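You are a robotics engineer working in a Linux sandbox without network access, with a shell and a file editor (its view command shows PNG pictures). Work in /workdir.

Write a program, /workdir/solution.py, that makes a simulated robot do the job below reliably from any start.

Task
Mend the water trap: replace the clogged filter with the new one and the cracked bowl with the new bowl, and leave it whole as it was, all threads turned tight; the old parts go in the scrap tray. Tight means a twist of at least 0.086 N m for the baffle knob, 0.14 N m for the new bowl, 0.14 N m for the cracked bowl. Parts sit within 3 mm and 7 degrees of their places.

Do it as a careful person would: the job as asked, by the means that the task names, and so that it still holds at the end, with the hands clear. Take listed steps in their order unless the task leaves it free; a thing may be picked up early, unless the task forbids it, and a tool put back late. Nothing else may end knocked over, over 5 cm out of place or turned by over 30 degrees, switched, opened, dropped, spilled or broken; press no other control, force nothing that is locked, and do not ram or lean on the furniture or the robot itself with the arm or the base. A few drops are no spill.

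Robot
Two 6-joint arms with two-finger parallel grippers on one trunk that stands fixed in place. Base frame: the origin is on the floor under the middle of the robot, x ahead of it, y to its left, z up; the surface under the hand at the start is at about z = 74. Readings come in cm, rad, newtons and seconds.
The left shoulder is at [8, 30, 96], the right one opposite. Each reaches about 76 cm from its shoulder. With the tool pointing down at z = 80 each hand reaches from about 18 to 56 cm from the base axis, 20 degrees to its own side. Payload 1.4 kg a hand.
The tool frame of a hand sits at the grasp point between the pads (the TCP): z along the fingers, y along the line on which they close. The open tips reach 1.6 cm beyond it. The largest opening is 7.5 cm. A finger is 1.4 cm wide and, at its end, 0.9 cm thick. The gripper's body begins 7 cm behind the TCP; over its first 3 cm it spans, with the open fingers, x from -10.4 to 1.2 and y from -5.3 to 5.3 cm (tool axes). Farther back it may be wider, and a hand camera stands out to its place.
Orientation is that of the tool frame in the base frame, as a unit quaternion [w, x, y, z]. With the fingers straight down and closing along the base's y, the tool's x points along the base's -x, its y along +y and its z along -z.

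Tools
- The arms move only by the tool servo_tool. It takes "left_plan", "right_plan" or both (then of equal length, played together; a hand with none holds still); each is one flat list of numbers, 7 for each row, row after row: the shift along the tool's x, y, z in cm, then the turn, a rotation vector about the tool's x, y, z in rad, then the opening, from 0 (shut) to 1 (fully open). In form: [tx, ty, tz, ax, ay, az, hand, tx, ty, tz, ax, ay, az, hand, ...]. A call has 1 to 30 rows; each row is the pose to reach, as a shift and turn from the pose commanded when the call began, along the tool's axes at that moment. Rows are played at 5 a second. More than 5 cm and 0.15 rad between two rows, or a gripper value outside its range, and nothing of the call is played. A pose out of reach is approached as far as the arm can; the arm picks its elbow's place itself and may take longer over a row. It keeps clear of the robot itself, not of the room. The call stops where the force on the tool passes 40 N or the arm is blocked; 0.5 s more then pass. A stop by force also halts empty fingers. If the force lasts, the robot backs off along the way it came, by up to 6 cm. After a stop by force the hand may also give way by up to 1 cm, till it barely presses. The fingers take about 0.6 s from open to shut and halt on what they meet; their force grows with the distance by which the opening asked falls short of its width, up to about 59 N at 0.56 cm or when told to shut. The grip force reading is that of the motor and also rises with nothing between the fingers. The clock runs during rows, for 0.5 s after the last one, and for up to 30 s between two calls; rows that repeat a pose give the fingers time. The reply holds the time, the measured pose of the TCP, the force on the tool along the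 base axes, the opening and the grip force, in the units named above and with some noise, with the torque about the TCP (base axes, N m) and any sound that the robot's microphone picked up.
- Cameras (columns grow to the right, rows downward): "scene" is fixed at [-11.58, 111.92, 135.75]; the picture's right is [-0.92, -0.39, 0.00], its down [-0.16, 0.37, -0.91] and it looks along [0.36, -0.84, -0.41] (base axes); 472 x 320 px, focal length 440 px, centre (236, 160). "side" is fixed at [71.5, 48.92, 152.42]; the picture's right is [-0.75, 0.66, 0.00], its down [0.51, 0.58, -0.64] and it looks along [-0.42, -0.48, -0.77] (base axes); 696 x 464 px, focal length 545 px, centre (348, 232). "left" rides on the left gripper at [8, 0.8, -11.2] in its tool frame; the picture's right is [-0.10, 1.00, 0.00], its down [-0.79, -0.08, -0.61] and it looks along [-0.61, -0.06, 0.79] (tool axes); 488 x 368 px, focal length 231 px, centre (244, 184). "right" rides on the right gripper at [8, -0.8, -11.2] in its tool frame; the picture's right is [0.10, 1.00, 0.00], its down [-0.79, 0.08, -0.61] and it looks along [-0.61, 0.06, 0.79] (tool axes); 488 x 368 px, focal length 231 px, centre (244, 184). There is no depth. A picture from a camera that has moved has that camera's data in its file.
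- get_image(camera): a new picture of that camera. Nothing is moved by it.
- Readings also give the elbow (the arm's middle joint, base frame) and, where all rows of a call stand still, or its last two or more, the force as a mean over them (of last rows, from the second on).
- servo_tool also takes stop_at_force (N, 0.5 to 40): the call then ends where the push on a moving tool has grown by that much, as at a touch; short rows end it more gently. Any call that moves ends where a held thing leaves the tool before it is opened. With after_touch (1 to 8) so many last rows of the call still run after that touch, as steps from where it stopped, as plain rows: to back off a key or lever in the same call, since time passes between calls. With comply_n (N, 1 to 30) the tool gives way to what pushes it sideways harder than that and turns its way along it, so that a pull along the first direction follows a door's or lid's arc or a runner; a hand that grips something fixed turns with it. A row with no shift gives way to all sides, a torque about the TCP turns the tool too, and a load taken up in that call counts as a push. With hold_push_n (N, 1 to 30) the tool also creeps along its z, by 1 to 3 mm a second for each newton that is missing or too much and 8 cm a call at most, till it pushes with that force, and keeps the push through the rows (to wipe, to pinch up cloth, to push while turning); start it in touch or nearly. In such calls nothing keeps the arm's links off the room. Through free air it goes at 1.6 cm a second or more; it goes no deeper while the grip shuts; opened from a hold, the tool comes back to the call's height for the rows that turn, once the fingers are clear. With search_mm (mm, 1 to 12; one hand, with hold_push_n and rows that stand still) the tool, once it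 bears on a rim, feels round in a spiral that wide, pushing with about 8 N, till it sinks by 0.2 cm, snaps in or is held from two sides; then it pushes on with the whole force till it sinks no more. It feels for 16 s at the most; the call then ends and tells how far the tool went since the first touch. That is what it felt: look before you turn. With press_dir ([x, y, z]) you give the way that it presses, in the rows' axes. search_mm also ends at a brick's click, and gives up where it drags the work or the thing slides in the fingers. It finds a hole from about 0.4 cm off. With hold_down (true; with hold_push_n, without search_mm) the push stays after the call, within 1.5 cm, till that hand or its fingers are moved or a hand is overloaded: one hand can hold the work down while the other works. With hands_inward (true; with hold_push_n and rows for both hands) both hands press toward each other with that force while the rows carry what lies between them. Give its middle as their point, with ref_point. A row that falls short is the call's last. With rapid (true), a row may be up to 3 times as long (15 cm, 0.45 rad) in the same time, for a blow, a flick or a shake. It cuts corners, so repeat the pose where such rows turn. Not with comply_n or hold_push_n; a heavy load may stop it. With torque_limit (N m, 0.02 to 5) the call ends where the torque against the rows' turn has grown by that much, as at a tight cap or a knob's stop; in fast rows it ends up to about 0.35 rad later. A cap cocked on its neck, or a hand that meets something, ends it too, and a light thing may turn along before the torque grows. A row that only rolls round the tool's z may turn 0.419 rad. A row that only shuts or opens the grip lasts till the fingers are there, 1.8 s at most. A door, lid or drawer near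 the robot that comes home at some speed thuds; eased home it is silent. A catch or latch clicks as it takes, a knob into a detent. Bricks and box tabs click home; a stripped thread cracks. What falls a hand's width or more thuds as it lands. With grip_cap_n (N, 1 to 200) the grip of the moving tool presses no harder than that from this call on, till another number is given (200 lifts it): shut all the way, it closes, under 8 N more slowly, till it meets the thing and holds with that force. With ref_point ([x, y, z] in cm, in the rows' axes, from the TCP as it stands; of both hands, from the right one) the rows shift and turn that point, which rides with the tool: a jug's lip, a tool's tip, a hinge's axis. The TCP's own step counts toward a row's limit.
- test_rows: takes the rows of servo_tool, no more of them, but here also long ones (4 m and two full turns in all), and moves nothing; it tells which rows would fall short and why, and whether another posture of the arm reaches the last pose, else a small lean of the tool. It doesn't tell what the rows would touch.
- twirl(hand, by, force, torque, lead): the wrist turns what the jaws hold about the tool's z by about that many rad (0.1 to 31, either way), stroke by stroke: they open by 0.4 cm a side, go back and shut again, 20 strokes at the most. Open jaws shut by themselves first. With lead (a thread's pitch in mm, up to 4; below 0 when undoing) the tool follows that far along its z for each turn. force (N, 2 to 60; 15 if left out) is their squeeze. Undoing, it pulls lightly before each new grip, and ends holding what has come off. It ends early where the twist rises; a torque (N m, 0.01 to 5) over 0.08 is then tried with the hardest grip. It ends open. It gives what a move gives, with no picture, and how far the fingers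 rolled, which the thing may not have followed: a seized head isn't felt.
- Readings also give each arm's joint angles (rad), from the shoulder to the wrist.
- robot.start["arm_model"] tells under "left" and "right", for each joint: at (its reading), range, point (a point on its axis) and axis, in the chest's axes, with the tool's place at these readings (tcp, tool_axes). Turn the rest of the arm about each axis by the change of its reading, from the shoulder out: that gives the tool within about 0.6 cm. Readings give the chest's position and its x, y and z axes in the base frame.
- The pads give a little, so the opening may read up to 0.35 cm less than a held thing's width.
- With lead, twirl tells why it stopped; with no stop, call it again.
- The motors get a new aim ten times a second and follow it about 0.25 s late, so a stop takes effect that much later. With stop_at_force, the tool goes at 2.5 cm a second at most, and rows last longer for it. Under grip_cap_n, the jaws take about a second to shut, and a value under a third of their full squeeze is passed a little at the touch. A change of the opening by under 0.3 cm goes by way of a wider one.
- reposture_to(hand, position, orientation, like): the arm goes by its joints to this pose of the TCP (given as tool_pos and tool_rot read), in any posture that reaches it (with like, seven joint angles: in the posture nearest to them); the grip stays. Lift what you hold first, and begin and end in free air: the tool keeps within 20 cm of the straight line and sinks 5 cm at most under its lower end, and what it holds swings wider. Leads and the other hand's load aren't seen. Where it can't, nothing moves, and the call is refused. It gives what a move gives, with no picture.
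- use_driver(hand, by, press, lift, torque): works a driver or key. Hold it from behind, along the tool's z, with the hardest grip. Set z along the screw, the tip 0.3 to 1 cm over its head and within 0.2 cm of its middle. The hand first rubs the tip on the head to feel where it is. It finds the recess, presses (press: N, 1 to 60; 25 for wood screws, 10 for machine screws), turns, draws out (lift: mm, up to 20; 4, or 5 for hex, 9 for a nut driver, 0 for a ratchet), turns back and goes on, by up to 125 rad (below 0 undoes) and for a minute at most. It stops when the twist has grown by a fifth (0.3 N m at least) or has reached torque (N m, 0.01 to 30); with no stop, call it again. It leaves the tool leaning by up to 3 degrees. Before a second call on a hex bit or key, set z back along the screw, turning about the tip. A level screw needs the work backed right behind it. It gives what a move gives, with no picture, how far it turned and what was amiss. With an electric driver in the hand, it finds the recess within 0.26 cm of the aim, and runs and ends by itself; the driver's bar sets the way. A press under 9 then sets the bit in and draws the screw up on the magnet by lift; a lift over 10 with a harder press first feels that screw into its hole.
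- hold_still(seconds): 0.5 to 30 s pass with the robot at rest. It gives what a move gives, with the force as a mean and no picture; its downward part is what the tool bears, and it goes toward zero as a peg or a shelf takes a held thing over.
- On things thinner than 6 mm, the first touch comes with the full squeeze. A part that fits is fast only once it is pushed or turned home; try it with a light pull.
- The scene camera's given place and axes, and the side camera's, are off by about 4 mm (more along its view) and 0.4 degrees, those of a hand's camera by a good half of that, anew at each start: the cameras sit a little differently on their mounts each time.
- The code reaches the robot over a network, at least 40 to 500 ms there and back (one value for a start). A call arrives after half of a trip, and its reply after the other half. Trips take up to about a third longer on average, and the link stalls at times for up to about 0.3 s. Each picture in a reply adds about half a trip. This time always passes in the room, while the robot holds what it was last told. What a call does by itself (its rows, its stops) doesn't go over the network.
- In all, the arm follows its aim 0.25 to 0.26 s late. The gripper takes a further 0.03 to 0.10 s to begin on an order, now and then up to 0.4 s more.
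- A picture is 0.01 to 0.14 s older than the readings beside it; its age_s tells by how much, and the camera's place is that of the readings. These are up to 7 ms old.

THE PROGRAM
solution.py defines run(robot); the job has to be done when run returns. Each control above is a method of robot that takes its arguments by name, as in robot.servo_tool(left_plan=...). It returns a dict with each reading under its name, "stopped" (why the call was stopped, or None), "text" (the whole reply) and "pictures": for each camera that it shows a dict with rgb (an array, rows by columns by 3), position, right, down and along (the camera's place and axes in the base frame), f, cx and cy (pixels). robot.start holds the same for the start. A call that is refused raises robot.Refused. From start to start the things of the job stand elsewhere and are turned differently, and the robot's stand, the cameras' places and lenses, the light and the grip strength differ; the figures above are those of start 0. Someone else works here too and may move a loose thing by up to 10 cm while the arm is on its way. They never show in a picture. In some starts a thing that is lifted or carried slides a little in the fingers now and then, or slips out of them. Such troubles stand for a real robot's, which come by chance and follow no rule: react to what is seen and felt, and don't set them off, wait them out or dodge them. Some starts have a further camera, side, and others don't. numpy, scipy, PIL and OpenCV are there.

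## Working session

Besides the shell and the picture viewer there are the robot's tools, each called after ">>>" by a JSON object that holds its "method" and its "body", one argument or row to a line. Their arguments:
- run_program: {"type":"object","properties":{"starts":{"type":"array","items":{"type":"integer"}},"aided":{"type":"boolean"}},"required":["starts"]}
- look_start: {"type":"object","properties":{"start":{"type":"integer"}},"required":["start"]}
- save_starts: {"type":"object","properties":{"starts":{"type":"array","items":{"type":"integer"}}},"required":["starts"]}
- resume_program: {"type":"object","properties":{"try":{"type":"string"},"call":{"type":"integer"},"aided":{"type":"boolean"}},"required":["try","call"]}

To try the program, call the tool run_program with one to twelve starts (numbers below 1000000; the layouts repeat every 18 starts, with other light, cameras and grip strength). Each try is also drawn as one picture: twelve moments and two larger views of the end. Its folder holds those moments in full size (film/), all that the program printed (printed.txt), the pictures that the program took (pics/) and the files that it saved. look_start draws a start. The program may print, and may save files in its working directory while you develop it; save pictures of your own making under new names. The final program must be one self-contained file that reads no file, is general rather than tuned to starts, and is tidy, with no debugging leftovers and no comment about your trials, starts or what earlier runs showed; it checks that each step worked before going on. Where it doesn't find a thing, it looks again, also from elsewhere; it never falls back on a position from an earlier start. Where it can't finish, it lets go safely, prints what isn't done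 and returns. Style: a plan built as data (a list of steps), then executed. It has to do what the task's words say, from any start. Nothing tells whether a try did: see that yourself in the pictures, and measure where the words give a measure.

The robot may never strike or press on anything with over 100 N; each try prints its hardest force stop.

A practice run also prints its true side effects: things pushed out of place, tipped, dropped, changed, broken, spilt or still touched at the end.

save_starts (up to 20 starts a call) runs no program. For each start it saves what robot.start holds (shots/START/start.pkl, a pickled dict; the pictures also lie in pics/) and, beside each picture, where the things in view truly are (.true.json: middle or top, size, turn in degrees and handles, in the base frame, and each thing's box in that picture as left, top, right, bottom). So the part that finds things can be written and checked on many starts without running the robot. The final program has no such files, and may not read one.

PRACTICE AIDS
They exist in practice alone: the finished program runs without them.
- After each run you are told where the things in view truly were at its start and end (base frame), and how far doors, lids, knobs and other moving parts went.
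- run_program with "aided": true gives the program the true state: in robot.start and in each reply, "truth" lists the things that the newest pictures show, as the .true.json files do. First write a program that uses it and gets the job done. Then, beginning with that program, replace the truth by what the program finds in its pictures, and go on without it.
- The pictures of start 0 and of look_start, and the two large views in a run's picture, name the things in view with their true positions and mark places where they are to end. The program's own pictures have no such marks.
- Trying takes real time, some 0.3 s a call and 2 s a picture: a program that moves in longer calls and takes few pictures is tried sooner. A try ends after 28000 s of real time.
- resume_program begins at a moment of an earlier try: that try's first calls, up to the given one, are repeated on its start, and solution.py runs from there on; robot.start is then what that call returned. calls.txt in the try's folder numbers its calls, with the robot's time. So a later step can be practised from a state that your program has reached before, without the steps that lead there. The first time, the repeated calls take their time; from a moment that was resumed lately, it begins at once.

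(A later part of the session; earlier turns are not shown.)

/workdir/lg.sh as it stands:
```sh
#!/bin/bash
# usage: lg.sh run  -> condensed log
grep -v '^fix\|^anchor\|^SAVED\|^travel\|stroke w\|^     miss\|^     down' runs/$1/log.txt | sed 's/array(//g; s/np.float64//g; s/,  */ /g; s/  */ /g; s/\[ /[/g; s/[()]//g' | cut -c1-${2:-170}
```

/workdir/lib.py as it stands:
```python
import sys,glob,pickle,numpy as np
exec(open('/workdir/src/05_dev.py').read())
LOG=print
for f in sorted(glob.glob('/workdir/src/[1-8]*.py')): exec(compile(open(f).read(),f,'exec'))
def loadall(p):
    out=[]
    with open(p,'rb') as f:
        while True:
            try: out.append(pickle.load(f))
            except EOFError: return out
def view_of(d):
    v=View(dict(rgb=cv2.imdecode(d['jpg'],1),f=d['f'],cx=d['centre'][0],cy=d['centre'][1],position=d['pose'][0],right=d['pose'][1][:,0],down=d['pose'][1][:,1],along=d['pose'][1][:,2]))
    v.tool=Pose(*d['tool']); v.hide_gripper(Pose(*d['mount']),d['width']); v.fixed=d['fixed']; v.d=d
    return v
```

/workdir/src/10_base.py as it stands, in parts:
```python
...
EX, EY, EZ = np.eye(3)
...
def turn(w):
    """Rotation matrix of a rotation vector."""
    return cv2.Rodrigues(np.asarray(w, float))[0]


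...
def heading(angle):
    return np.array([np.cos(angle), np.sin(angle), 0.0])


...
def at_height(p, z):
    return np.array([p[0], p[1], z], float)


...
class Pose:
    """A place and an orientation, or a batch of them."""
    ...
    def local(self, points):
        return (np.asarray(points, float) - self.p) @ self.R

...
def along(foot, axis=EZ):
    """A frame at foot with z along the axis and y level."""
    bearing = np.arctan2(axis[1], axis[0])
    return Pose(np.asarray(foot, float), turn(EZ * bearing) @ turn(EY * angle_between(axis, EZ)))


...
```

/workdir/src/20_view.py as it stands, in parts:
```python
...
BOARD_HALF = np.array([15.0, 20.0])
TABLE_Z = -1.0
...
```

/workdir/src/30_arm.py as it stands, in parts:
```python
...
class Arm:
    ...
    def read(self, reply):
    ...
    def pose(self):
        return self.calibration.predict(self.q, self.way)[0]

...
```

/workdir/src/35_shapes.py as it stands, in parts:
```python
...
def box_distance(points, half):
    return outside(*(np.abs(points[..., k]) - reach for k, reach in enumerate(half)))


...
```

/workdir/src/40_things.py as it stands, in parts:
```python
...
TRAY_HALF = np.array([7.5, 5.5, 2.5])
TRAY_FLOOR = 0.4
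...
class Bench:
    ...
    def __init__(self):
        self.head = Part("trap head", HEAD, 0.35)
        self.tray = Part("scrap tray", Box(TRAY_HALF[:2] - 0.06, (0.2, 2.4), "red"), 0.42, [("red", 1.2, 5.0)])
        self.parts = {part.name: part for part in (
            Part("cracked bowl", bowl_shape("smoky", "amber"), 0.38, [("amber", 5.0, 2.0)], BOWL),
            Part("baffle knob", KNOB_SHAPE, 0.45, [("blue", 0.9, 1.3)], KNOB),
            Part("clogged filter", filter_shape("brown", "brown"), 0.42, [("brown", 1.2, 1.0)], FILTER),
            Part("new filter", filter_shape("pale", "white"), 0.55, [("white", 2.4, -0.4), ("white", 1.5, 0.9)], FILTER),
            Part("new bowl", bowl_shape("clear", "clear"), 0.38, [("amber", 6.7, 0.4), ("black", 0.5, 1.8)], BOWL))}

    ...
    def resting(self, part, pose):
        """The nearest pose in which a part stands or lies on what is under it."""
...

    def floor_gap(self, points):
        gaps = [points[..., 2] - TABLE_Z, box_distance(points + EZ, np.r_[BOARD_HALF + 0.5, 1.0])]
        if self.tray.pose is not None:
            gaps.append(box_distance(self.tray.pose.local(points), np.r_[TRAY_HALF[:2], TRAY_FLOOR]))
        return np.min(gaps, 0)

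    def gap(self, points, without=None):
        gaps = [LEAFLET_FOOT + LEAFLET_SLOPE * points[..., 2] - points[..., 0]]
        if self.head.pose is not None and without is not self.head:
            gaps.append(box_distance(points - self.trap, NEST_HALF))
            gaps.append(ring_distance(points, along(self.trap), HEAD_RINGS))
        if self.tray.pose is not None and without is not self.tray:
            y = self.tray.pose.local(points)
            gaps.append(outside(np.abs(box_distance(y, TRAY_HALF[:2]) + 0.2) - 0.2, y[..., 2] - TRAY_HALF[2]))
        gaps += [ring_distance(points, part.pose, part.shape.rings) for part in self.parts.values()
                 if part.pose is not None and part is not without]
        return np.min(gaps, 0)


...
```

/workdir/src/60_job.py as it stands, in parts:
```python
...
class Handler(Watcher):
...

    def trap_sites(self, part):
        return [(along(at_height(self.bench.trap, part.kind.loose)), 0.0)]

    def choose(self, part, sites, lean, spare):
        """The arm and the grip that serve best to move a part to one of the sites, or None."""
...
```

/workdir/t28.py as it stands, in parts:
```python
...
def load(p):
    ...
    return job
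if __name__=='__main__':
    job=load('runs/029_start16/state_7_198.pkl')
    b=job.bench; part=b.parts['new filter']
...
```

```bash
cd /workdir && cat src/20_view.py
```

```text
# ---------------------------------------------------------------- pictures

# Outline of the open fingers in the left hand's tool frame, each line from the tip back, with the
# side on which the background lies. The right hand is the mirror image.
FINGER_LINES = [
    (1, [[0.44, -3.75, 1.34], [-0.15, -3.75, 1.42], [-0.81, -3.75, 1.01], [-1.66, -3.75, -0.04],
         [-2.62, -3.75, -1.47], [-3.50, -3.75, -2.80]]),
    (-1, [[0.5, -4.136, 1.44], [0.5, -4.319, 0.45], [0.5, -4.477, -0.54], [0.5, -4.748, -1.52],
          [0.5, -5.258, -2.68], [0.5, -5.837, -4.09]]),
    (-1, [[0.25, 3.75, 1.50], [-0.35, 3.75, 1.59], [-1.03, 3.75, 1.04], [-1.87, 3.75, 0.02],
          [-2.72, 3.75, -1.49], [-3.52, 3.75, -2.85]]),
    (1, [[0.5, 4.080, 1.26], [0.5, 4.271, 0.23], [0.5, 4.434, -0.80], [0.5, 4.740, -1.71],
         [0.5, 5.245, -2.87], [0.5, 5.764, -4.12]]),
]
FINGER_HULL = np.array([[0.55, 0.0, 1.55], [-0.7, 0.0, 1.6], [0.55, 0.45, 1.5], [0.55, 1.05, -1.7],
                        [0.55, 2.7, -5.6], [0.55, 2.9, -7.2], [-5.5, 0.0, -6.0], [0.55, 0.0, -7.2]])
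BODY_HULL = np.array([[x, y, z] for x in (-10.4, 1.3) for y in (-5.3, 5.3) for z in (-6.6, -9.5)])
CAMERA_MOUNT = Pose(np.array([7.959, 0.777, -11.273]), turn([-0.4960, -0.5470, 1.6010]))
FULL_OPENING = 7.5


class View:
    """One picture, with the camera's pose in the world and what the own gripper hides."""

    def __init__(self, picture):
        self.rgb = np.asarray(picture["rgb"])[..., :3].astype(np.float32)
        self.grey = self.rgb.mean(2)
        self.f = picture["f"]
        self.centre = np.array([picture["cx"], picture["cy"]], float)
        axes = np.array([picture["right"], picture["down"], picture["along"]], float).T
        self.told = Pose(np.array(picture["position"], float), squared_up(axes))
        self.pose = self.told
        self.hidden = np.zeros(self.grey.shape, np.uint8)
        self.tool = self.on_grid = self.opening = None
        self.fixed = False

    def pixels(self, points, pose=None):
        y = (pose or self.pose).local(points)
        return self.centre + self.f * y[..., :2] / np.maximum(y[..., 2:], 0.5)

    def rays(self, uv):
        uv = np.asarray(uv, float)
        return np.concatenate([(uv - self.centre) / self.f, np.ones(uv.shape[:-1] + (1,))], -1)

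    def on_level(self, uv, z, pose=None):
        pose = pose or self.pose
        d = self.rays(uv) @ pose.R.T
        return pose.p + d * ((z - pose.p[2]) / np.minimum(d[..., 2:], -1e-3))

    def sample(self, image, uv):
        at = [uv[..., 1] - 0.5, uv[..., 0] - 0.5]
        if image.ndim == 2:
            return ndi.map_coordinates(image, at, order=1, mode="nearest")
        return np.stack([ndi.map_coordinates(image[..., k], at, order=1, mode="nearest")
                         for k in range(image.shape[2])], -1)

    def pick(self, image, uv, *layer):
        rows, cols = image.shape[:2]
        return image[(np.clip(uv[..., 1].astype(int), 0, rows - 1), np.clip(uv[..., 0].astype(int), 0, cols - 1), *layer)]

    def frames(self, uv):
        return np.all((uv >= 2) & (uv < np.array(self.grey.shape[::-1]) - 2), -1)

    def shows(self, uv):
        return self.frames(uv) & (self.pick(self.hidden, uv) == 0)

    def hide(self, points, pose=None):
        uv = np.clip(self.pixels(points, pose), -3000, 3000)
        cv2.fillConvexPoly(self.hidden, cv2.convexHull(np.round(uv - 0.5).astype(np.int32)), 1)

    def hide_gripper(self, mount, opening):
        self.opening = opening
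        for side in (1, -1):
            self.hide((FINGER_HULL + EY * opening / 2) * [1, side, 1], mount)
        self.hide(BODY_HULL, mount)
        self.hidden = cv2.dilate(self.hidden, np.ones((3, 3), np.uint8))

    def edges(self, image, uv, normals, reach, rising):
        """Offset along each normal to the strongest edge, and its strength.

        rising is +1 where the image grows along the normal, -1 where it falls and 0 for either.
        """
        steps = np.arange(-reach - 1, reach + 1.01, 0.25)
        profile = self.sample(image, uv[:, None] + steps[None, :, None] * normals[:, None])
        slope = 4 * ndi.gaussian_filter1d(profile, 3, axis=1, order=1)[:, 4:-4]
        if slope.ndim == 3:
            slope = np.linalg.norm(slope, axis=2)
        else:
            sign = np.broadcast_to(rising, len(uv))[:, None]
            slope = np.where(sign == 0, np.abs(slope), slope * sign)
        k = np.clip(slope.argmax(1), 1, slope.shape[1] - 2)
        i = np.arange(len(k))
        a, b, c = slope[i, k - 1], slope[i, k], slope[i, k + 1]
        return -reach + 0.25 * (k + np.clip((a - c) / 2 / np.minimum(a - 2 * b + c, -1e-6), -1, 1)), b


def nominal_mount(side):
    flip = np.diag([1.0, side, 1.0])
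    return Pose(flip @ CAMERA_MOUNT.p, flip @ CAMERA_MOUNT.R @ np.diag([side, 1.0, 1.0]))


def fit_mount(view, side):
    """The camera's true pose on the hand, from the outline of the open fingers, and the share that fits."""
    points, tangents, outward = [], [], []
    for sign, line in FINGER_LINES:
        line = np.array(line) * [1, side, 1]
        for a, b in zip(line, line[1:]):
            for t in (0.125, 0.375, 0.625, 0.875):
                points.append(a + t * (b - a))
                tangents.append(b - a)
                outward.append(sign * side)
    points, tangents, outward = np.array(points), np.array(tangents), np.array(outward)[:, None]
    mount, x = nominal_mount(side), np.zeros(6)
    for reach, scale in ((12, 2.0), (6, 1.0), (2, 0.3), (2, 0.3)):
        uv = view.pixels(points, mount.nudged(x))
        along = unit(view.pixels(points + 0.01 * tangents, mount.nudged(x)) - uv)
        normals = along[:, ::-1] * [1, -1] * outward
        image = np.log(view.grey + 10) if reach > 2 else view.grey
        found = uv + normals * view.edges(image, uv, normals, reach, 1)[0][:, None]

        def misfit(d):
            off = ((view.pixels(points, mount.nudged(d)) - found) * normals).sum(1)
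            return np.r_[off, d[:3] / 0.6, d[3:] / 0.012]

        fit = least_squares(misfit, x, loss="cauchy", f_scale=scale, x_scale=[1] * 3 + [0.05] * 3)
        x = fit.x
    return mount.nudged(x), float(np.mean(np.abs(fit.fun[:-6]) < 0.4))


# ---------------------------------------------------------------- the board's grid

BOARD_HALF = np.array([15.0, 20.0])
TABLE_Z = -1.0
GRID_PITCH = np.array([1.979, 1.985])
GRID_PHASE = np.array([0.99, 0.0])
GRID_LINES = (np.r_[GRID_PITCH[0] * (np.arange(14) - 6.5), 14.08],
              np.r_[-19.03, GRID_PITCH[1] * np.arange(-9, 10), 19.03])


class Grid:
    """The thin bright lines in a view, and the camera pose that lays them on the board's grid."""

    def __init__(self, view):
        self.view = view
        g = np.log(view.grey + 12)
        gx, gy, gxx, gyy, gxy = (ndi.gaussian_filter(g, 1.0, order=o)
                                 for o in ((0, 1), (1, 0), (0, 2), (2, 0), (1, 1)))
        split = np.hypot((gxx - gyy) / 2, gxy) + 1e-6
        ridge = split - (gxx + gyy) / 2
        weight = np.clip(ridge, 0, 0.05) ** 2
        a = ndi.gaussian_filter((gyy - gxx) / 2 / split * weight, 2.0)
        b = ndi.gaussian_filter(-gxy / split * weight, 2.0)
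        straight = np.hypot(a, b) > 0.7 * ndi.gaussian_filter(weight, 2.0)
        angle = 0.5 * np.arctan2(b, a)
        nx, ny = np.cos(angle), np.sin(angle)
        t = -(gx * nx + gy * ny) / np.minimum(gxx * nx * nx + 2 * gxy * nx * ny + gyy * ny * ny, -1e-6)
        keep = (ridge > 0.010) & straight & (np.abs(t * nx) <= 0.5) & (np.abs(t * ny) <= 0.5)
        rows, cols = np.nonzero(keep)
        normals = np.stack([nx[keep], ny[keep]], -1).astype(float)
        uv = np.stack([cols, rows], -1) + 0.5 + t[keep][:, None] * normals
        smooth = ndi.gaussian_filter(g, 0.7)
        even = np.abs(view.sample(smooth, uv + 2.8 * normals) - view.sample(smooth, uv - 2.8 * normals)) < 0.15
        colour = view.sample(view.rgb, uv)
        keep = even & view.shows(uv) & (colour[:, 0] - colour[:, 1] < 0.25 * (colour.mean(1) + 10))
        self.uv, self.normals = uv[keep], normals[keep]
        self.rays = view.rays(self.uv)

    def families(self, pose):
        """For each point the axis across its line, and how far the line's direction is off."""
        off = [np.abs((unit(v[:2] - self.rays[:, :2] * v[2]) * self.normals).sum(1)) for v in pose.R[:2]]
        return (off[0] < off[1]).astype(int), np.minimum(*off)

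    def lock(self, pose, pivot, span, step, rises):
        """Turns the camera about pivot till the lines repeat at the grid's pitch, and shifts it into phase."""
        family, off = self.families(pose)
        far = np.linalg.norm(self.view.on_level(self.uv, 0.0, pose) - pose.p, axis=1)
        chosen = np.nonzero((off < 0.3) & (far < 1.6 * pose.p[2]))[0]
        chosen = chosen[::max(1, len(chosen) // 400)]
        family = family[chosen]
        if min((family == 0).sum(), (family == 1).sum()) < 25:
            return pose, 0.0
        steps = np.radians(np.arange(-span, span + 0.01, step))
        turns = Rotation.from_rotvec(list(itertools.product(steps, repeat=3))).as_matrix()
        eyes = pivot + turns @ (pose.p - pivot)
        d = np.einsum("kij,nj->kni", turns, self.rays[chosen] @ pose.R.T)
        slope = np.where(family == 0, d[..., 0] / GRID_PITCH[0], d[..., 1] / GRID_PITCH[1]) / -d[..., 2]
        best = (-1.0,)
        for rise in rises:
            angle = (2 * np.pi * slope * (eyes[:, 2:] + rise)).astype(np.float32)
            wave = np.cos(angle) + 1j * np.sin(angle)
            sums = np.stack([wave[:, family == axis].sum(1) for axis in (0, 1)], 1)
            k = np.abs(sums).sum(1).argmax()
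            if np.abs(sums[k]).sum() > best[0]:
                best = (np.abs(sums[k]).sum(), eyes[k] + EZ * rise, turns[k], np.angle(sums[k]) / (2 * np.pi))
        power, eye, turned, phase = best
        shift = ((GRID_PHASE - eye[:2]) / GRID_PITCH - phase + 0.5) % 1 - 0.5
        return Pose(eye + np.r_[shift * GRID_PITCH, 0.0], turned @ pose.R), power / len(chosen)

    def refine(self, pose, endless=False):
        """Least-squares pose, its covariance, and the number of points that fit in the weaker family."""
        for scale in (1.0, 0.5, 0.3):
            ground = self.view.on_level(self.uv, 0.0, pose)
            family, off = self.families(pose)
            keep = off < 0.25
            foot = ground.copy()
            for axis, lines in enumerate(GRID_LINES):
                if endless:
                    lines = GRID_PHASE[axis] + GRID_PITCH[axis] * np.arange(-40, 41)
                nearest = lines[np.abs(ground[:, axis, None] - lines).argmin(1)]
                foot[:, axis] = np.where(family == axis, nearest, ground[:, axis])
                keep &= (ground[:, axis] > lines[0] - 0.4) & (ground[:, axis] < lines[-1] + 0.4)
            if keep.sum() < 60:
                return pose, None, 0
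            foot, rays, family = foot[keep], self.rays[keep], family[keep]
            along = np.where(family[:, None] == 0, EY, EX)

            def misfit(d):
                camera = pose.nudged(d)
                plane = np.cross(foot - camera.p, along) @ camera.R
                return (plane * rays).sum(1) / np.hypot(plane[:, 0], plane[:, 1]) * self.view.f

            fit = least_squares(misfit, np.zeros(6), loss="cauchy", f_scale=scale,
                                x_scale=[1] * 3 + [0.03] * 3, max_nfev=12)
            pose = pose.nudged(fit.x)
        good = np.abs(fit.fun) < 0.5
        self.view.on_grid = self.uv[keep][good]
        covariance = np.linalg.inv(fit.jac.T @ fit.jac + 1e-6 * np.eye(6)) * 0.8 ** 2
        return pose, covariance, int(min((good & (family == 0)).sum(), (good & (family == 1)).sum()))


def board_offset(views, reach):
    """By how many whole squares of its grid the dark mat lies off the origin in these views."""
    cells = np.stack(np.meshgrid(np.arange(-70, 71), np.arange(-80, 81), indexing="ij"), -1)
    points = np.concatenate([(cells + 0.5) * GRID_PITCH / 4, np.zeros(cells.shape[:2] + (1,))], -1)
    votes, counts = np.zeros((2,) + cells.shape[:2])
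    for view in views:
        mat = np.median(view.sample(ndi.grey_opening(view.grey, size=5), view.on_grid))
        uv = view.pixels(points)
        colour = view.sample(cv2.medianBlur(view.rgb.astype(np.uint8), 5).astype(np.float32), uv)
        grey = colour.mean(-1) + 1
        seen = view.shows(uv) & (np.linalg.norm(points - view.pose.p, axis=-1) < 1.8 * view.pose.p[2])
        seen &= (np.ptp(colour, axis=-1) < 0.4 * grey) & (grey > 0.55 * mat)
        votes += seen * np.clip(np.log(1.45 * mat / grey) / 0.25, -1, 1)
        counts += seen
    votes /= np.maximum(counts, 1)
    shifts = [np.r_[k * GRID_PITCH, 0.0] for k in itertools.product(range(-reach, reach + 1), repeat=2)]
    scores = [votes[np.all(np.abs(points - shift)[..., :2] < BOARD_HALF - 0.3, -1)].sum() for shift in shifts]
    LOG('anchor', shifts[int(np.argmax(scores))], np.sort(scores)[-3:])  # DEV
    return shifts[int(np.argmax(scores))]
```

```bash
cd /workdir && python3 - <<'EOF'
import json,glob
for s in range(18):
    T={}
    for f in glob.glob(f'shots/{s}/pics/*.true.json'):
        for t in json.load(open(f))['things']:
            if 'centre' in t: T[t['name']]=t
    g=lambda n: (T[n]['centre'],T[n]['tilt']) if n in T else None
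    print(s,'board',g('repair board')[0][:2],'filter',g('new filter'),'bowl',g('new bowl'),'tray',g('scrap tray')[0][:2],T['scrap tray']['yaw'],'trap',g('cracked bowl')[0][:2])
EOF
```

```text
0 board [35.5, 10.0] filter ([27.9, 35.4, 75.2], 0) bowl ([24.7, 21.6, 78.6], 0) tray [31.0, -3.0] -90.0 trap [30.5, 11.5]
1 board [35.5, 5.0] filter ([22.4, 21.4, 76.2], 0) bowl ([42.8, 12.6, 78.6], 0) tray [31.0, -8.0] -90.0 trap [30.5, 6.5]
2 board [35.5, -5.0] filter ([22.1, -6.9, 76.2], 0) bowl ([37.3, -4.5, 78.6], 0) tray [31.0, -18.0] -90.0 trap [30.5, -3.5]
3 board [45.5, -10.0] filter ([38.0, 9.2, 76.2], 0) bowl ([50.0, -0.5, 78.6], 0) tray [41.0, -23.0] -90.0 trap [40.5, -8.5]
4 board [45.5, 5.0] filter ([42.9, -3.0, 76.2], 0) bowl ([45.6, 28.6, 77.6], 0) tray [52.2, 10.7] 172.0 trap [40.5, 6.5]
5 board [45.5, 10.0] filter ([40.0, 33.7, 75.2], 0) bowl ([36.4, 21.1, 78.6], 0) tray [41.0, -3.0] -90.0 trap [40.5, 11.5]
6 board [50.5, 0.0] filter ([38.6, 3.2, 76.2], 0) bowl ([36.9, 26.2, 76.1], 92) tray [46.0, -13.0] -90.0 trap [45.5, 1.5]
7 board [45.5, -10.0] filter ([50.3, 5.5, 76.2], 0) bowl ([42.8, 6.7, 78.6], 0) tray [41.0, -23.0] -90.0 trap [40.5, -8.5]
8 board [40.5, 10.0] filter ([40.2, 24.4, 76.2], 0) bowl ([42.8, 14.4, 78.6], 0) tray [36.0, -3.0] -90.0 trap [35.5, 11.5]
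9 board [35.5, -5.0] filter ([40.9, 6.5, 76.2], 0) bowl ([38.8, -4.4, 78.6], 0) tray [31.0, -18.0] -90.0 trap [30.5, -3.5]
10 board [50.5, -10.0] filter ([52.6, 8.3, 76.2], 0) bowl ([56.5, 0.7, 78.6], 0) tray [46.0, -23.0] -90.0 trap [45.5, -8.5]
11 board [35.5, 5.0] filter ([41.1, 9.8, 76.2], 0) bowl ([30.2, 24.4, 78.6], 0) tray [31.0, -8.0] -90.0 trap [30.5, 6.5]
12 board [40.5, -5.0] filter ([45.7, 6.8, 76.2], 0) bowl ([35.7, 12.7, 78.6], 0) tray [36.0, -18.0] -90.0 trap [35.5, -3.5]
13 board [40.5, 5.0] filter ([28.2, 8.3, 76.2], 0) bowl ([26.9, 29.5, 77.6], 0) tray [36.0, -8.0] -90.0 trap [35.5, 6.5]
14 board [35.5, 5.0] filter ([21.6, 27.6, 75.2], 0) bowl ([28.7, 23.0, 78.6], 0) tray [31.0, -8.0] -90.0 trap [30.5, 6.5]
15 board [35.5, -10.0] filter ([39.9, -7.2, 76.2], 0) bowl ([34.8, 9.7, 78.6], 0) tray [31.0, -23.0] -90.0 trap [30.5, -8.5]
16 board [40.5, 5.0] filter ([22.9, 14.7, 75.2], 0) bowl ([26.4, 5.6, 78.6], 0) tray [36.0, -8.0] -90.0 trap [35.5, 6.5]
17 board [45.5, -5.0] filter ([53.2, 1.2, 76.2], 0) bowl ([39.2, 14.2, 78.6], 0) tray [41.0, -18.0] -90.0 trap [40.5, -3.5]
```

```bash
cd /workdir && cp -r src old/src_ctx7a && python3 - <<'EOF'
import re
p='src/40_things.py'; s=open(p).read()
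old=s[s.index('    def floor_gap(self, points):'):s.index('    def gap(self, points, without=None):')]
new='''    def floor_gap(self, points):
        """How high points are over the floor that lies under them or close beside."""
        floor = np.where(np.all(np.abs(points[..., :2]) < BOARD_HALF + 0.65, -1), 0.0, TABLE_Z)
        if self.tray.pose is not None:
            in_tray = np.all(np.abs(self.tray.pose.local(points)[..., :2]) < TRAY_HALF[:2], -1)
            floor = np.where(in_tray, self.tray.pose.p[2] + TRAY_FLOOR, floor)
        return points[..., 2] - floor

'''
s=s.replace(old,new)
open(p,'w').write(s)
EOF
cat > t29.py <<'EOF'
exec(open('t28.py').read().replace("__name__=='__main__'","False"))
import json,time
LOG=lambda *a:None
job=load('runs/029_start16/state_7_198.pkl'); b=job.bench
def layout(s):
    T={}
    for f in glob.glob(f'shots/{s}/pics/*.true.json'):
        for t in json.load(open(f))['things']:
            if 'centre' in t: T[t['name']]=t
    return T
def setup(s):
    T=layout(s); B=np.array(T['repair board']['centre'])
    for a in job.arms:
        a.calibration.board=B.copy(); a.calibration.x[a.calibration.SHOULDER]=0; a.parked=a.name=='right'
    W=lambda n: np.array(T[n]['centre'])-B
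    b.head.pose=along(at_height(W('cracked bowl'),0))
    b.tray.pose=Pose(at_height(W('scrap tray'),0),turn(EZ*np.radians(T['scrap tray']['yaw'])))
    for n in ('new filter','new bowl'):
        p=b.parts[n]; p.pose=along(W(n)-EZ*p.shape.height/2); p.pose=b.resting(p,p.pose)
    for n in ('cracked bowl','clogged filter','baffle knob'): b.parts[n].pose=None
    return B
def plan(part,sites,lean):
    ways=[(sites,lean),(job.free_sites,0.0)]+[(job.lying_sites,np.pi/2)]*(not part.upright)
    for spare,(goal,liked) in itertools.product(SPARES if 'SPARES' in globals() else (2.2,1.3),ways):
        c=job.choose(part,goal(part),liked,spare)
        if c: return spare,goal.__name__,c[0].name,np.round(c[1].axis,2),round(c[1].p[2]-part.pose.p[2],2)
if __name__=='__main__' and len(sys.argv)==1:
    for s in range(18):
        setup(s); t=time.time()
        print(s,plan(b.parts['new filter'],job.trap_sites,0.3),plan(b.parts['new bowl'],job.trap_sites,0.0),'%.1fs'%(time.time()-t))
elif __name__=='__main__':
    rng=np.random.default_rng(int(sys.argv[1])); bad=0; n=0
    while n<int(sys.argv[2]):
        s=rng.integers(18); B=setup(s); name=rng.choice(['new filter','new bowl']); part=b.parts[name]
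        p=part.pose.p+heading(rng.uniform(0,6.3))*rng.uniform(3,10)
        if not 21.5<p[0]+B[0]<57: continue
        r=part.shape.radius
        if abs(box_distance(p[:2],BOARD_HALF))<r: continue
        part.pose=b.resting(part,along(at_height(p,0)))
        if b.gap(part.pose.p[None]+EZ*1.0,part)[0]<r+1.0 or b.in_tray(p): continue
        n+=1; res=plan(part,job.trap_sites,0.3*(name=='new filter'))
        if not res or res[0]<2 or res[1]!='trap_sites': print(s,name,'base',(part.pose.p+B)[:2],'world',part.pose.p,'gap %.1f'%(b.gap(part.pose.p[None]+EZ,part)[0]-r),res)
        bad+=not res
    print('bad',bad,'of',n)
EOF
python3 t29.py
```

```text
0 (2.2, 'trap_sites', 'left', array([-0.26, -0.15, -0.96]), np.float64(2.26)) (2.2, 'trap_sites', 'left', array([ 0.,  0., -1.]), np.float64(3.75)) 1.2s
1 (2.2, 'trap_sites', 'left', array([-0.26, -0.45, -0.85]), np.float64(2.2)) (2.2, 'trap_sites', 'left', array([ 0.,  0., -1.]), np.float64(3.75)) 1.3s
2 (2.2, 'trap_sites', 'left', array([-0.62, -0.36, -0.7 ]), np.float64(1.88)) (2.2, 'trap_sites', 'left', array([ 0.,  0., -1.]), np.float64(3.75)) 1.2s
3 (2.2, 'trap_sites', 'left', array([-0.26, -0.15, -0.96]), np.float64(2.26)) (2.2, 'trap_sites', 'left', array([ 0.26, -0.15, -0.96]), np.float64(3.67)) 1.5s
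4 (2.2, 'trap_sites', 'left', array([ 0.21,  0.21, -0.96]), np.float64(2.26)) (2.2, 'trap_sites', 'left', array([ 0.,  0., -1.]), np.float64(3.75)) 1.5s
5 (2.2, 'trap_sites', 'left', array([-0.08, -0.29, -0.96]), np.float64(2.26)) (2.2, 'trap_sites', 'left', array([ 0.,  0., -1.]), np.float64(3.75)) 1.2s
6 (2.2, 'trap_sites', 'left', array([ 0.26,  0.15, -0.96]), np.float64(2.26)) (2.2, 'trap_sites', 'left', array([ 0.,  0., -1.]), np.float64(3.75)) 1.5s
7 (2.2, 'trap_sites', 'left', array([-0.08, -0.29, -0.96]), np.float64(2.26)) (2.2, 'trap_sites', 'left', array([ 0.29, -0.08, -0.96]), np.float64(3.67)) 1.8s
8 (2.2, 'trap_sites', 'left', array([-0.29,  0.08, -0.96]), np.float64(2.26)) (2.2, 'trap_sites', 'left', array([ 0.,  0., -1.]), np.float64(3.75)) 1.2s
9 (2.2, 'trap_sites', 'left', array([ 0.,  0., -1.]), np.float64(2.25)) (2.2, 'trap_sites', 'left', array([ 0.,  0., -1.]), np.float64(3.75)) 1.4s
10 (2.2, 'trap_sites', 'left', array([-0.08, -0.29, -0.96]), np.float64(2.26)) (2.2, 'trap_sites', 'left', array([ 0.45, -0.26, -0.85]), np.float64(3.55)) 2.0s
11 (2.2, 'trap_sites', 'left', array([-0.26, -0.15, -0.96]), np.float64(2.26)) (2.2, 'trap_sites', 'left', array([ 0.,  0., -1.]), np.float64(3.75)) 1.4s
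12 (2.2, 'trap_sites', 'left', array([-0.21, -0.21, -0.96]), np.float64(2.26)) (2.2, 'trap_sites', 'left', array([ 0.,  0., -1.]), np.float64(3.75)) 1.4s
13 (2.2, 'trap_sites', 'left', array([-0.08, -0.29, -0.96]), np.float64(2.26)) (2.2, 'trap_sites', 'left', array([ 0.,  0., -1.]), np.float64(3.75)) 1.2s
14 (2.2, 'trap_sites', 'left', array([-0.26, -0.45, -0.85]), np.float64(2.3)) (2.2, 'trap_sites', 'left', array([ 0.,  0., -1.]), np.float64(3.75)) 0.9s
15 (2.2, 'trap_sites', 'left', array([ 0.,  0., -1.]), np.float64(2.25)) (2.2, 'trap_sites', 'left', array([ 0.,  0., -1.]), np.float64(3.75)) 1.7s
16 (1.3, 'trap_sites', 'left', array([-0.08, -0.29, -0.96]), np.float64(2.91)) (2.2, 'trap_sites', 'left', array([ 0.,  0., -1.]), np.float64(3.75)) 1.7s
17 (2.2, 'trap_sites', 'left', array([-0.  , -0.3 , -0.96]), np.float64(2.26)) (2.2, 'trap_sites', 'left', array([ 0.,  0., -1.]), np.float64(3.75)) 1.7s
```

```bash
cd /workdir && for r in runs/029_start{0,4,6,16} runs/028_start13; do ./lg.sh $(basename $r) 150 | grep -B1 -A1 gripped | grep -v '^--'; done; timeout 550 python3 t29.py 1 120
```

```text
 confirm clogged filter q 0.75 shown 0.95 [-0.02 -0. 0.15] 'E[-0.06 0.03 0.15] t0'
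 gripped clogged filter 1.81
 confirm clogged filter q 0.73 shown 0.95 [0.12 -0.14 -0.05] 'E[-0.03 -0.1 -0.05] t0'
 confirm new filter q 0.91 shown 1.00 [0. 0.01 0.02] 'E[0.01 0.09 0.02] t0'
 gripped new filter 1.85
 confirm new filter q 0.79 shown 1.00 [0.06 -0.04 -0.04] 'E[0.05 0.06 -0.04] t0'
 confirm baffle knob q 0.71 shown 1.00 [0.02 -0.01 0.06] 'E[-0.02 0.03 0.05] t0'
 gripped baffle knob 2.45
 confirm baffle knob q 0.64 shown 1.00 [0.02 -0.02 0.01] 'E[-0.01 0.02 0. ] t0'
 confirm new bowl q 0.75 shown 1.00 [0.04 0.01 0.08] 'E[-0.01 -0. 0.05] t0'
 gripped new bowl 4.1
 confirm new bowl q 0.76 shown 0.99 [-0.01 0.03 0.08] 'E[-0.05 0.02 0.05] t0'
 confirm clogged filter q 0.69 shown 0.95 [-0.06 0. 0.12] 'E[-0.09 0. 0.12] t0'
 gripped clogged filter 1.83
 confirm clogged filter q 0.82 shown 0.95 [0.03 -0.01 0.09] 'E[-0.05 0.01 0.09] t0'
 confirm new filter q 0.93 shown 1.00 [-0.01 0.02 0.11] 'E[0.03 0. 0.11] t0'
 gripped new filter 1.76
 confirm new filter q 0.84 shown 1.00 [-0.05 -0.02 -0.03] 'E[-0.02 -0.01 -0.03] t0'
 confirm baffle knob q 0.63 shown 1.00 [0. 0.02 0.03] 'E[-0. 0.01 0.02] t0'
 gripped baffle knob 2.49
 confirm baffle knob q 0.58 shown 1.00 [0.14 -0.02 -0.03] 'E[0.04 0.07 -0.04] t0'
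 confirm new bowl q 0.70 shown 1.00 [0.01 0.07 -0.02] 'E[0.03 0.06 -0.05] t0'
 gripped new bowl 4.07
 confirm new bowl q 0.69 shown 0.99 [0.09 -0.02 -0.01] 'E[0.01 0.02 -0.04] t0'
 confirm clogged filter q 0.79 shown 0.92 [0.09 0.07 -0.13] 'E[0.11 0.03 -0.13] t0'
 gripped clogged filter 1.81
 confirm clogged filter q 0.76 shown 0.87 [0.08 0.06 -0.16] 'E[0.1 0.09 -0.16] t0'
 confirm new filter q 0.75 shown 1.00 [-0.02 0. 0.03] 'E[-0.01 0.01 0.03] t0'
 gripped new filter 1.82
 confirm new filter q 0.73 shown 1.00 [-0.06 -0.09 0.02] 'E[0.03 0. 0.02] t1'
 confirm baffle knob q 0.54 shown 1.00 [0.03 -0.03 -0.02] 'E[0.05 0.09 -0.03] t0'
 gripped baffle knob 2.53
 confirm baffle knob q 0.49 shown 1.00 [0.3 0.4 -0.22] 'E[0.26 0.5 -0.23] t0'
 confirm baffle knob q 0.65 shown 1.00 [0.01 -0. 0.15] 'E[0.03 -0.04 0.14] t0'
 gripped baffle knob 2.47
 confirm baffle knob q 0.63 shown 1.00 [-0.18 -0.36 0.05] 'E[-0.04 0. 0.04] t2'
no fix left pw 0.00
 gripped new bowl 4.09
 confirm new bowl q 0.53 shown 1.00 [-0.15 0.1 -0.02] 'E[0.08 -0.24 0.04] t92'
 confirm clogged filter q 0.72 shown 0.95 [0.02 0.08 -0. ] 'E[-0.01 0.11 -0. ] t0'
 gripped clogged filter 1.76
 confirm clogged filter q 0.61 shown 0.95 [-0.06 -0.11 -0.01] 'E[-0.05 0. -0.01] t0'
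 confirm cracked bowl q 0.53 shown 1.00 [0.11 -0.12 0.02] 'E[-0.01 0.03 0.03] t0'
 gripped cracked bowl 4.04
 confirm cracked bowl q 0.59 shown 0.98 [-0.01 -0.04 0.07] 'E[0.03 0. 0.07] t1'
 confirm baffle knob q 0.67 shown 1.00 [0.05 -0.01 0.04] 'E[-0.02 0.05 0.05] t0'
 gripped baffle knob 2.49
 confirm baffle knob q 0.53 shown 1.00 [0.13 -0.01 -0.06] 'E[0.09 -0.07 -0.06] t0'
 confirm clogged filter q 0.69 shown 0.94 [-0.03 0.07 0.05] 'E[-0.08 0.12 0.05] t0'
 gripped clogged filter 1.78
 confirm clogged filter q 0.66 shown 0.95 [0.05 -0.01 0.03] 'E[-0.02 -0. 0.03] t0'
 confirm new filter q 0.79 shown 1.00 [-0.01 0.02 0.15] 'E[-0.02 -0.01 0.15] t0'
 gripped new filter 1.8
 confirm new filter q 0.62 shown 1.00 [-0.09 0.06 0.08] 'E[-0.02 0.03 0.08] t0'
16 new filter base [22.23 22.92] world [-18.27  17.92  -1.  ] gap 14.7 (1.3, 'trap_sites', 'left', array([-0.14, -0.5 , -0.85]), np.float64(2.73))
2 new filter base [23.53 -2.12] world [-11.97   2.88   0.  ] gap 2.2 (1.3, 'trap_sites', 'left', array([ 0.,  0., -1.]), np.float64(2.25))
16 new filter base [23.85  9.85] world [-16.65   4.85  -1.  ] gap 1.8 (1.3, 'trap_sites', 'left', array([-0.08, -0.29, -0.96]), np.float64(2.91))
bad 0 of 120
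```

```bash
cd /workdir && grep -n '===== 8' runs/029_start6/log.txt; awk '/===== 8/{c++} c==2' runs/029_start6/log.txt | grep -v '^fix\|^SAVED' | sed 's/array(//g; s/np.float64//g; s/,  */ /g; s/  */ /g' | cut -c1-150 | head -70
```

```text
209:===== 8 put the baffle knob on the stud
354:===== 8 put the baffle knob on the stud
===== 8 put the baffle knob on the stud
choose baffle knob 5.19 ('right' [-10.37 14.34 1.96]) [ 0.29 -0.08 -0.96]) 2.2)
travel right [-10.37 14.34 8.23] yaw 2.9 lift 2 short 0.00
 confirm baffle knob q 0.77 shown 1.00 ([0.05 0.05 0.06]) 'E[-0.02 -0.04 0.05] t0')
spot scrap tray 0.00 None None
 confirm baffle knob q 0.73 shown 1.00 ([ 0.04 -0. 0.14]) 'E[ 0.02 -0.04 0.13] t0')
 confirm baffle knob q 0.65 shown 1.00 ([ 0.01 -0. 0.15]) 'E[ 0.03 -0.04 0.14] t0')
 gripped baffle knob 2.47
 confirm baffle knob q 0.63 shown 1.00 ([-0.18 -0.36 0.05]) 'E[-0.04 0. 0.04] t2')
 in hand baffle knob q 0.61 of 0.63 shift 0.00 err E[-0.02 0.06 -0.05] t2 w 2.47
travel right [-5.01 1.52 12.94] yaw 2.6 lift 2 short 0.00
 in hand baffle knob q 0.61 of 0.63 shift 0.01 err E[ 0.01 -0.02 0.01] t1 w 2.47
spot new bowl 0.00 None None
 in hand baffle knob q 0.76 of 0.63 shift 0.03 err E[-0.01 -0. -0.01] t1 w 2.46
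 miss [ 0.15 -0.11] above 0.50
 miss [-0.06 -0.14] above 0.56
 miss [0.05 0.02] above 0.55
 miss [0.03 0.05] above 0.57
 miss [0.03 0.05] above 0.58
 miss [0.01 0.02] above 0.57
 in hand baffle knob q 0.79 of 0.63 shift 0.03 err E[-0.01 -0.04 0. ] t1 w 2.46
 miss [0.07 0.06] above 0.61
 miss [-0.03 -0.02] above 0.58
 dipped [ 0. -0.01 -0.16]
 dipped [ 0.01 0.03 -0.2 ]
 in hand baffle knob q 0.75 of 0.63 shift 0.03 err E[0.06 0. 0.01] t2 w 2.46
 head 279 still 85.0 risen 127.5 rise [0.08 0.1 0.28] E[ 0.46 -0.11 -0.55] t1
 in hand baffle knob q 0.75 of 0.63 shift 0.02 err E[ 0.08 -0.02 -0.05] t1 w 2.46
 miss [ 0.09 -0.08] above 0.06
 miss [ 0.01 -0.13] above 0.13
 miss [ 0.03 -0.1 ] above 0.13
 miss [ 0.05 -0.12] above 0.13
 miss [ 0.06 -0.13] above 0.13
 miss [ 0.08 -0.14] above 0.13
 in hand baffle knob q 0.75 of 0.63 shift 0.02 err E[ 0.07 0.03 -0.02] t1 w 2.46
 miss [ 0.1 -0.02] above 0.09
 miss [ 0.03 -0.1 ] above 0.07
 miss [ 0.06 -0.07] above 0.06
 miss [ 0.06 -0.07] above 0.06
 miss [ 0.05 -0.07] above 0.04
 miss [ 0.05 -0.07] above 0.04
 dipped [-0.04 0.06 -0.36]
 in hand baffle knob q 0.75 of 0.63 shift 0.03 err E[ 0.07 -0.06 0.01] t1 w 2.46
travel right [-5.04 1.49 11.98] yaw 2.7 lift 1 short 0.00
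travel right [-5.04 1.49 11.98] yaw -1.3 lift 2 short 0.00
spot new bowl 0.00 None None
spot new bowl 0.00 None None
 gauge baffle knob q 0.65 shown 2.00 ([ 0.05 -0. 7.26]) [0.01 0.01]) 'E[ 0.02 -0.01 0.05] t0')
===== 9 screw the baffle knob tight
strokes left (-0.1 (-2.6139788559895836) (1.436021144010402))
travel right [-28.92 -42. 23. ] yaw -0.0 lift 1 short 0.00
travel left [-4.86 1.69 13.09] yaw -2.1 lift 1 short 0.00
 stroke w 2.50 rolled -4.05 [ 0.04 -0.04 -0.15] lag -12 [-0.1 -0.02 0.1]
 stroke w 2.53 rolled -4.05 [ 0.1 -0.07 -0.17] lag -10 [-0.05 0.01 0.08]
 stroke w 2.46 rolled -4.06 [ 0.05 0.04 -0.18] lag -7 [-0.08 -0.02 0.01]
 stroke w 2.46 rolled -4.05 [ 0.03 -0.07 -0.17] lag -12 [-0.11 -0.05 0.07]
 stroke w 2.50 rolled -4.05 [ 0.03 -0.06 -0.11] lag -14 [-0.12 -0.01 0.04]
 stroke w 2.52 rolled -4.06 [ 0.03 -0.08 -0.18] lag -10 [-0.1 -0.04 0.08]
 stroke w 2.46 rolled -4.06 [ 0.1 -0.02 -0.18] lag -4 [-0.07 0.02 0.05]
 stroke w 2.47 rolled -4.05 [ 0.12 -0.1 -0.16] lag -9 [-0.09 -0.03 0.1]
 stroke w 2.51 rolled -4.05 [ 0.03 -0.06 -0.2 ] lag -9 [-0.08 0.02 0.06]
 [499 servo_tool t=1234] stopped in row 17 (left hand): the torque grew by the amount asked; the commanded pose is now the measured one []
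 stroke w 2.49 rolled -1.74 [-0.47 0.11 -0.26] lag 2 [0.05 -0.02 0.01]
 [506 servo_tool t=1246] stopped in row 11 (left hand): the torque grew by the amount asked; the commanded pose is now the measured one []
 stroke w 2.41 rolled -0.11 [-0.14 -0.02 -0.15] lag 0 [0.04 0.02 0.01]
travel left [-4.98 1.49 11.98] yaw 1.1 lift 1 short 0.00
travel left [-4.98 1.49 11.98] yaw -2.4 lift 1 short 0.00
spot scrap tray 0.00 None None
spot new bowl 0.00 None None
spot new bowl 0.00 None None
```

```bash
cd /workdir && ls -la runs/029_start6/ | head -30; python3 - <<'EOF'
exec(open('lib.py').read())
import os
if os.path.exists('runs/029_start6/views.pkl'):
    V=loadall('runs/029_start6/views.pkl')
    for d in V:
        if d['tag']==8 and d['n']>380:
            T={t['name']:t for t in d['truth'] if 'centre' in t}
            print(d['n'],'tool',d['tool'][0],'knob',T.get('baffle knob',{}).get('foot_top_z'),T.get('baffle knob',{}).get('centre'),'head',T.get('water trap head',{}).get('foot_top_z'),T.get('water trap head',{}).get('centre'),T.get('water trap head',{}).get('tilt'))
EOF
```

```text
total 42796
drwxr-xr-x  2 agent agent     4096 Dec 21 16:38 .
drwxr-xr-x 57 agent agent     4096 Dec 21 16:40 ..
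-rw-r--r--  1 agent agent   816750 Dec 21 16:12 calls.pkl
-rw-r--r--  1 agent agent    14308 Jan  1  1970 calls.txt
-rw-r--r--  1 agent agent  1405628 Jan  1  1970 film.png
-rw-r--r--  1 agent agent    34045 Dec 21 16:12 log.txt
-rw-r--r--  1 agent agent      125 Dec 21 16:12 printed.txt
-rw-r--r--  1 agent agent   109018 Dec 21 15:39 solution.py
-rw-r--r--  1 agent agent    31469 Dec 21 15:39 state_0_0.pkl
-rw-r--r--  1 agent agent    43101 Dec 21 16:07 state_10_516.pkl
-rw-r--r--  1 agent agent    43642 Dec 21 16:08 state_11_571.pkl
-rw-r--r--  1 agent agent    44073 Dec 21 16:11 state_12_618.pkl
-rw-r--r--  1 agent agent    44368 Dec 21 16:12 state_13_625.pkl
-rw-r--r--  1 agent agent    35148 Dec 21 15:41 state_1_27.pkl
-rw-r--r--  1 agent agent    36670 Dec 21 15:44 state_2_76.pkl
-rw-r--r--  1 agent agent    36937 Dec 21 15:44 state_3_83.pkl
-rw-r--r--  1 agent agent    38165 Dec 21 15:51 state_4_169.pkl
-rw-r--r--  1 agent agent    37692 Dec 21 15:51 state_5_176.pkl
-rw-r--r--  1 agent agent    38448 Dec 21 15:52 state_6_195.pkl
-rw-r--r--  1 agent agent    38558 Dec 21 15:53 state_7_200.pkl
-rw-r--r--  1 agent agent    39206 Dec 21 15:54 state_8_239.pkl
-rw-r--r--  1 agent agent    40978 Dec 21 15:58 state_8_366.pkl
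-rw-r--r--  1 agent agent    42011 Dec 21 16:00 state_9_424.pkl
-rw-r--r--  1 agent agent 40792114 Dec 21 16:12 views.pkl
383 tool [-5.08  1.73  9.74] knob [83.0, 84.4] [45.4, 1.7, 83.7] head [75.0, 82.5] [45.1, 1.5, 78.7] 0
389 tool [-4.99  1.6   9.85] knob [83.1, 84.6] [45.5, 1.6, 83.8] head [75.0, 82.5] [45.1, 1.5, 78.7] 0
393 tool [-5.01  1.55  9.16] knob [82.4, 83.9] [45.4, 1.5, 83.1] head [75.0, 82.5] [45.1, 1.5, 78.7] 0
397 tool [-4.93  1.65  9.44] knob [82.7, 84.1] [45.5, 1.6, 83.4] head [75.4, 83.1] [45.0, 1.6, 79.3] 1
401 tool [-4.89  1.61  9.31] knob [82.6, 84.0] [45.5, 1.6, 83.3] head [75.3, 82.9] [45.0, 1.6, 79.1] 1
408 tool [-4.9   1.57  9.33] knob [82.6, 84.0] [45.5, 1.5, 83.3] head [75.3, 83.0] [45.0, 1.5, 79.2] 1
416 tool [-4.89  1.58  8.96] knob [82.2, 83.7] [45.5, 1.6, 82.9] head [75.0, 82.6] [45.0, 1.5, 78.8] 1
421 tool [-5.33  1.73 12.13] knob [82.2, 83.6] [45.5, 1.5, 82.9] head [75.0, 82.5] [45.0, 1.5, 78.7] 0
424 tool [-5.19  1.98 12.44] knob [82.2, 83.6] [45.5, 1.5, 82.9] head [75.0, 82.5] [45.0, 1.5, 78.7] 0
```

```bash
cd /workdir && cat data.py; ls -la runs/*/views.pkl
```

```text
from lib import *
RUNS=['020_start8','023_start1','023_start3','023_start4','023_start16','025_start1','025_start7','025_start13']
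KINDS={'cracked bowl':BOWL,'new bowl':BOWL,'baffle knob':KNOB,'new filter':FILTER,'clogged filter':FILTER}
def true_pose(d,name):
    for t in d['truth'] or []:
        if t['name']==name and 'centre' in t:
            c=np.array(t['centre'])-d['true_board']
            if name=='scrap tray': return Pose(c-EZ*1.25,turn(EZ*np.radians(t['yaw']+90)))
            if t['tilt']<=2: return along(c-EZ*Bench().parts[name].shape.height/2)
def good_views(run,step=1):
    V=loadall('runs/%s/views.pkl'%run); out=[]
    for k,d in enumerate(V):
        if k%step: continue
        v=view_of(d); v.k=k; v.run=run
        sh=np.array(V[-1 if d['hand']==V[-1]['hand'] else [i for i,e in enumerate(V) if e['hand']==d['hand']][-1]]['board'])-d['board']
        v.pose=v.pose.moved(-sh); v.tool=v.tool.moved(-sh); v.width=d['width']
        out.append(v)
    return out

G=np.array(list(itertools.product(np.arange(-12.,13,1.3),np.arange(-4.,18,1.3),[0.])))
def sights(run,step=1,limit=200):
    vs=[v for v in good_views(run) if v.fixed][:limit]; mats={}
    for v in vs:
        uv=v.pixels(G); ok=v.shows(uv)
        if ok.sum()>40: mats.setdefault(v.d['hand'],[]).append(np.median(v.sample(v.rgb,uv[ok]),0))
    last={}
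    for v in vs:
        for t in v.d['truth']:
            if 'centre' in t: last[t['name']]=t
        if v.k%step: continue
        b=Bench(); b.head.pose=along([-5,1.5,0]); d=dict(v.d,truth=list(last.values()))
        for n,p in b.parts.items(): p.pose=true_pose(d,n)
        b.tray.pose=true_pose(d,'scrap tray')
        s=Sight(v,np.median(mats[v.d['hand']],0),b); s.fresh=[t['name'] for t in v.d['truth'] if 'centre' in t]
        yield s
def draw(s,part,m,half=None,z=None,true=None):
    v=s.view; e=s.last; hit,shade=s.fit
    uv=v.pixels(e.points); c=(uv.min(0)+uv.max(0))/2; half=half or int(np.ptp(uv,axis=0).max()/2+8); z=z or 300/(2*half)
    x,y=int(c[0])-half,int(c[1])-half
    im=cv2.copyMakeBorder(v.rgb.astype(np.uint8)[...,::-1].copy(),300,300,300,300,0)[y+300:y+300+2*half,x+300:x+300+2*half]
    im=cv2.resize(im,(300,300),interpolation=cv2.INTER_CUBIC)
    for u,h,sh in zip(uv,hit,shade): cv2.circle(im,tuple(int(a) for a in (u-[x,y])*z),1,(int(255*(1-sh)),int(255*h),int(255*(1-h))),-1)
    return im

import glob as _g
SURVEYS=sorted(r[5:] for r in _g.glob('runs/026_*'))+RUNS
def mat_of(vs):
    mats={}
    for v in vs:
        uv=v.pixels(G); ok=v.shows(uv)
        if ok.sum()>40: mats.setdefault(v.d['hand'],[]).append(np.median(v.sample(v.rgb,uv[ok]),0))
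    return {k:np.median(m,0) for k,m in mats.items()}
def survey_of(run):
    vs=good_views(run)[:12]; mats=mat_of(vs); b=Bench(); T={}
    for v in vs:
        for t in v.d['truth']:
            if 'centre' in t: T[t['name']]=np.array(t['centre'])-v.d['true_board']
    return b,[Sight(v,mats[v.d['hand']],b) for v in vs],T
-rw-r--r-- 1 agent agent  1719854 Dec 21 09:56 runs/008_start14/views.pkl
-rw-r--r-- 1 agent agent  4029325 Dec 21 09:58 runs/009_start14/views.pkl
-rw-r--r-- 1 agent agent  8794840 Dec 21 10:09 runs/010_start14/views.pkl
-rw-r--r-- 1 agent agent  6612179 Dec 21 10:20 runs/011_start14/views.pkl
-rw-r--r-- 1 agent agent 10322773 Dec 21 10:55 runs/015_start14/views.pkl
-rw-r--r-- 1 agent agent  2141635 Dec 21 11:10 runs/018_start14/views.pkl
-rw-r--r-- 1 agent agent  1073223 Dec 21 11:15 runs/019_start14/views.pkl
-rw-r--r-- 1 agent agent 19154332 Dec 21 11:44 runs/020_start12/views.pkl
-rw-r--r-- 1 agent agent 16255216 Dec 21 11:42 runs/020_start8/views.pkl
-rw-r--r-- 1 agent agent  6271808 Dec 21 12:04 runs/022_start8/views.pkl
-rw-r--r-- 1 agent agent 31704553 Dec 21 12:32 runs/023_start1/views.pkl
-rw-r--r-- 1 agent agent 11685025 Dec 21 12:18 runs/023_start16/views.pkl
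-rw-r--r-- 1 agent agent 24514463 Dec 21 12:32 runs/023_start3/views.pkl
-rw-r--r-- 1 agent agent 12619480 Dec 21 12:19 runs/023_start4/views.pkl
-rw-r--r-- 1 agent agent 17101393 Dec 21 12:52 runs/025_start1/views.pkl
-rw-r--r-- 1 agent agent 10981554 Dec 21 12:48 runs/025_start13/views.pkl
-rw-r--r-- 1 agent agent 13709094 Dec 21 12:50 runs/025_start7/views.pkl
-rw-r--r-- 1 agent agent  3078408 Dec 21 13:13 runs/026_start0/views.pkl
-rw-r--r-- 1 agent agent  2869984 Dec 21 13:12 runs/026_start10/views.pkl
-rw-r--r-- 1 agent agent  2969709 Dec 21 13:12 runs/026_start11/views.pkl
-rw-r--r-- 1 agent agent  3096984 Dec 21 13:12 runs/026_start2/views.pkl
-rw-r--r-- 1 agent agent  3017465 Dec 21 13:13 runs/026_start22/views.pkl
-rw-r--r-- 1 agent agent  3017155 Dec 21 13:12 runs/026_start24/views.pkl
-rw-r--r-- 1 agent agent  3063735 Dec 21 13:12 runs/026_start32/views.pkl
-rw-r--r-- 1 agent agent  2950710 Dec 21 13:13 runs/026_start33/views.pkl
-rw-r--r-- 1 agent agent  3088187 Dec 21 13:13 runs/026_start35/views.pkl
-rw-r--r-- 1 agent agent  3012568 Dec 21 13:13 runs/026_start5/views.pkl
-rw-r--r-- 1 agent agent  3029478 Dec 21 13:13 runs/026_start6/views.pkl
-rw-r--r-- 1 agent agent  3020822 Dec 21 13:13 runs/026_start9/views.pkl
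-rw-r--r-- 1 agent agent 35645927 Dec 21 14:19 runs/027_start13/views.pkl
-rw-r--r-- 1 agent agent 34333935 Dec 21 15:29 runs/028_start13/views.pkl
-rw-r--r-- 1 agent agent 14837169 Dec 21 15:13 runs/028_start6/views.pkl
-rw-r--r-- 1 agent agent 29222188 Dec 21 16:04 runs/029_start0/views.pkl
-rw-r--r-- 1 agent agent 16059086 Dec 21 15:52 runs/029_start16/views.pkl
-rw-r--r-- 1 agent agent 30734337 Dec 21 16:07 runs/029_start4/views.pkl
-rw-r--r-- 1 agent agent 40792114 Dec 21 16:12 runs/029_start6/views.pkl
```

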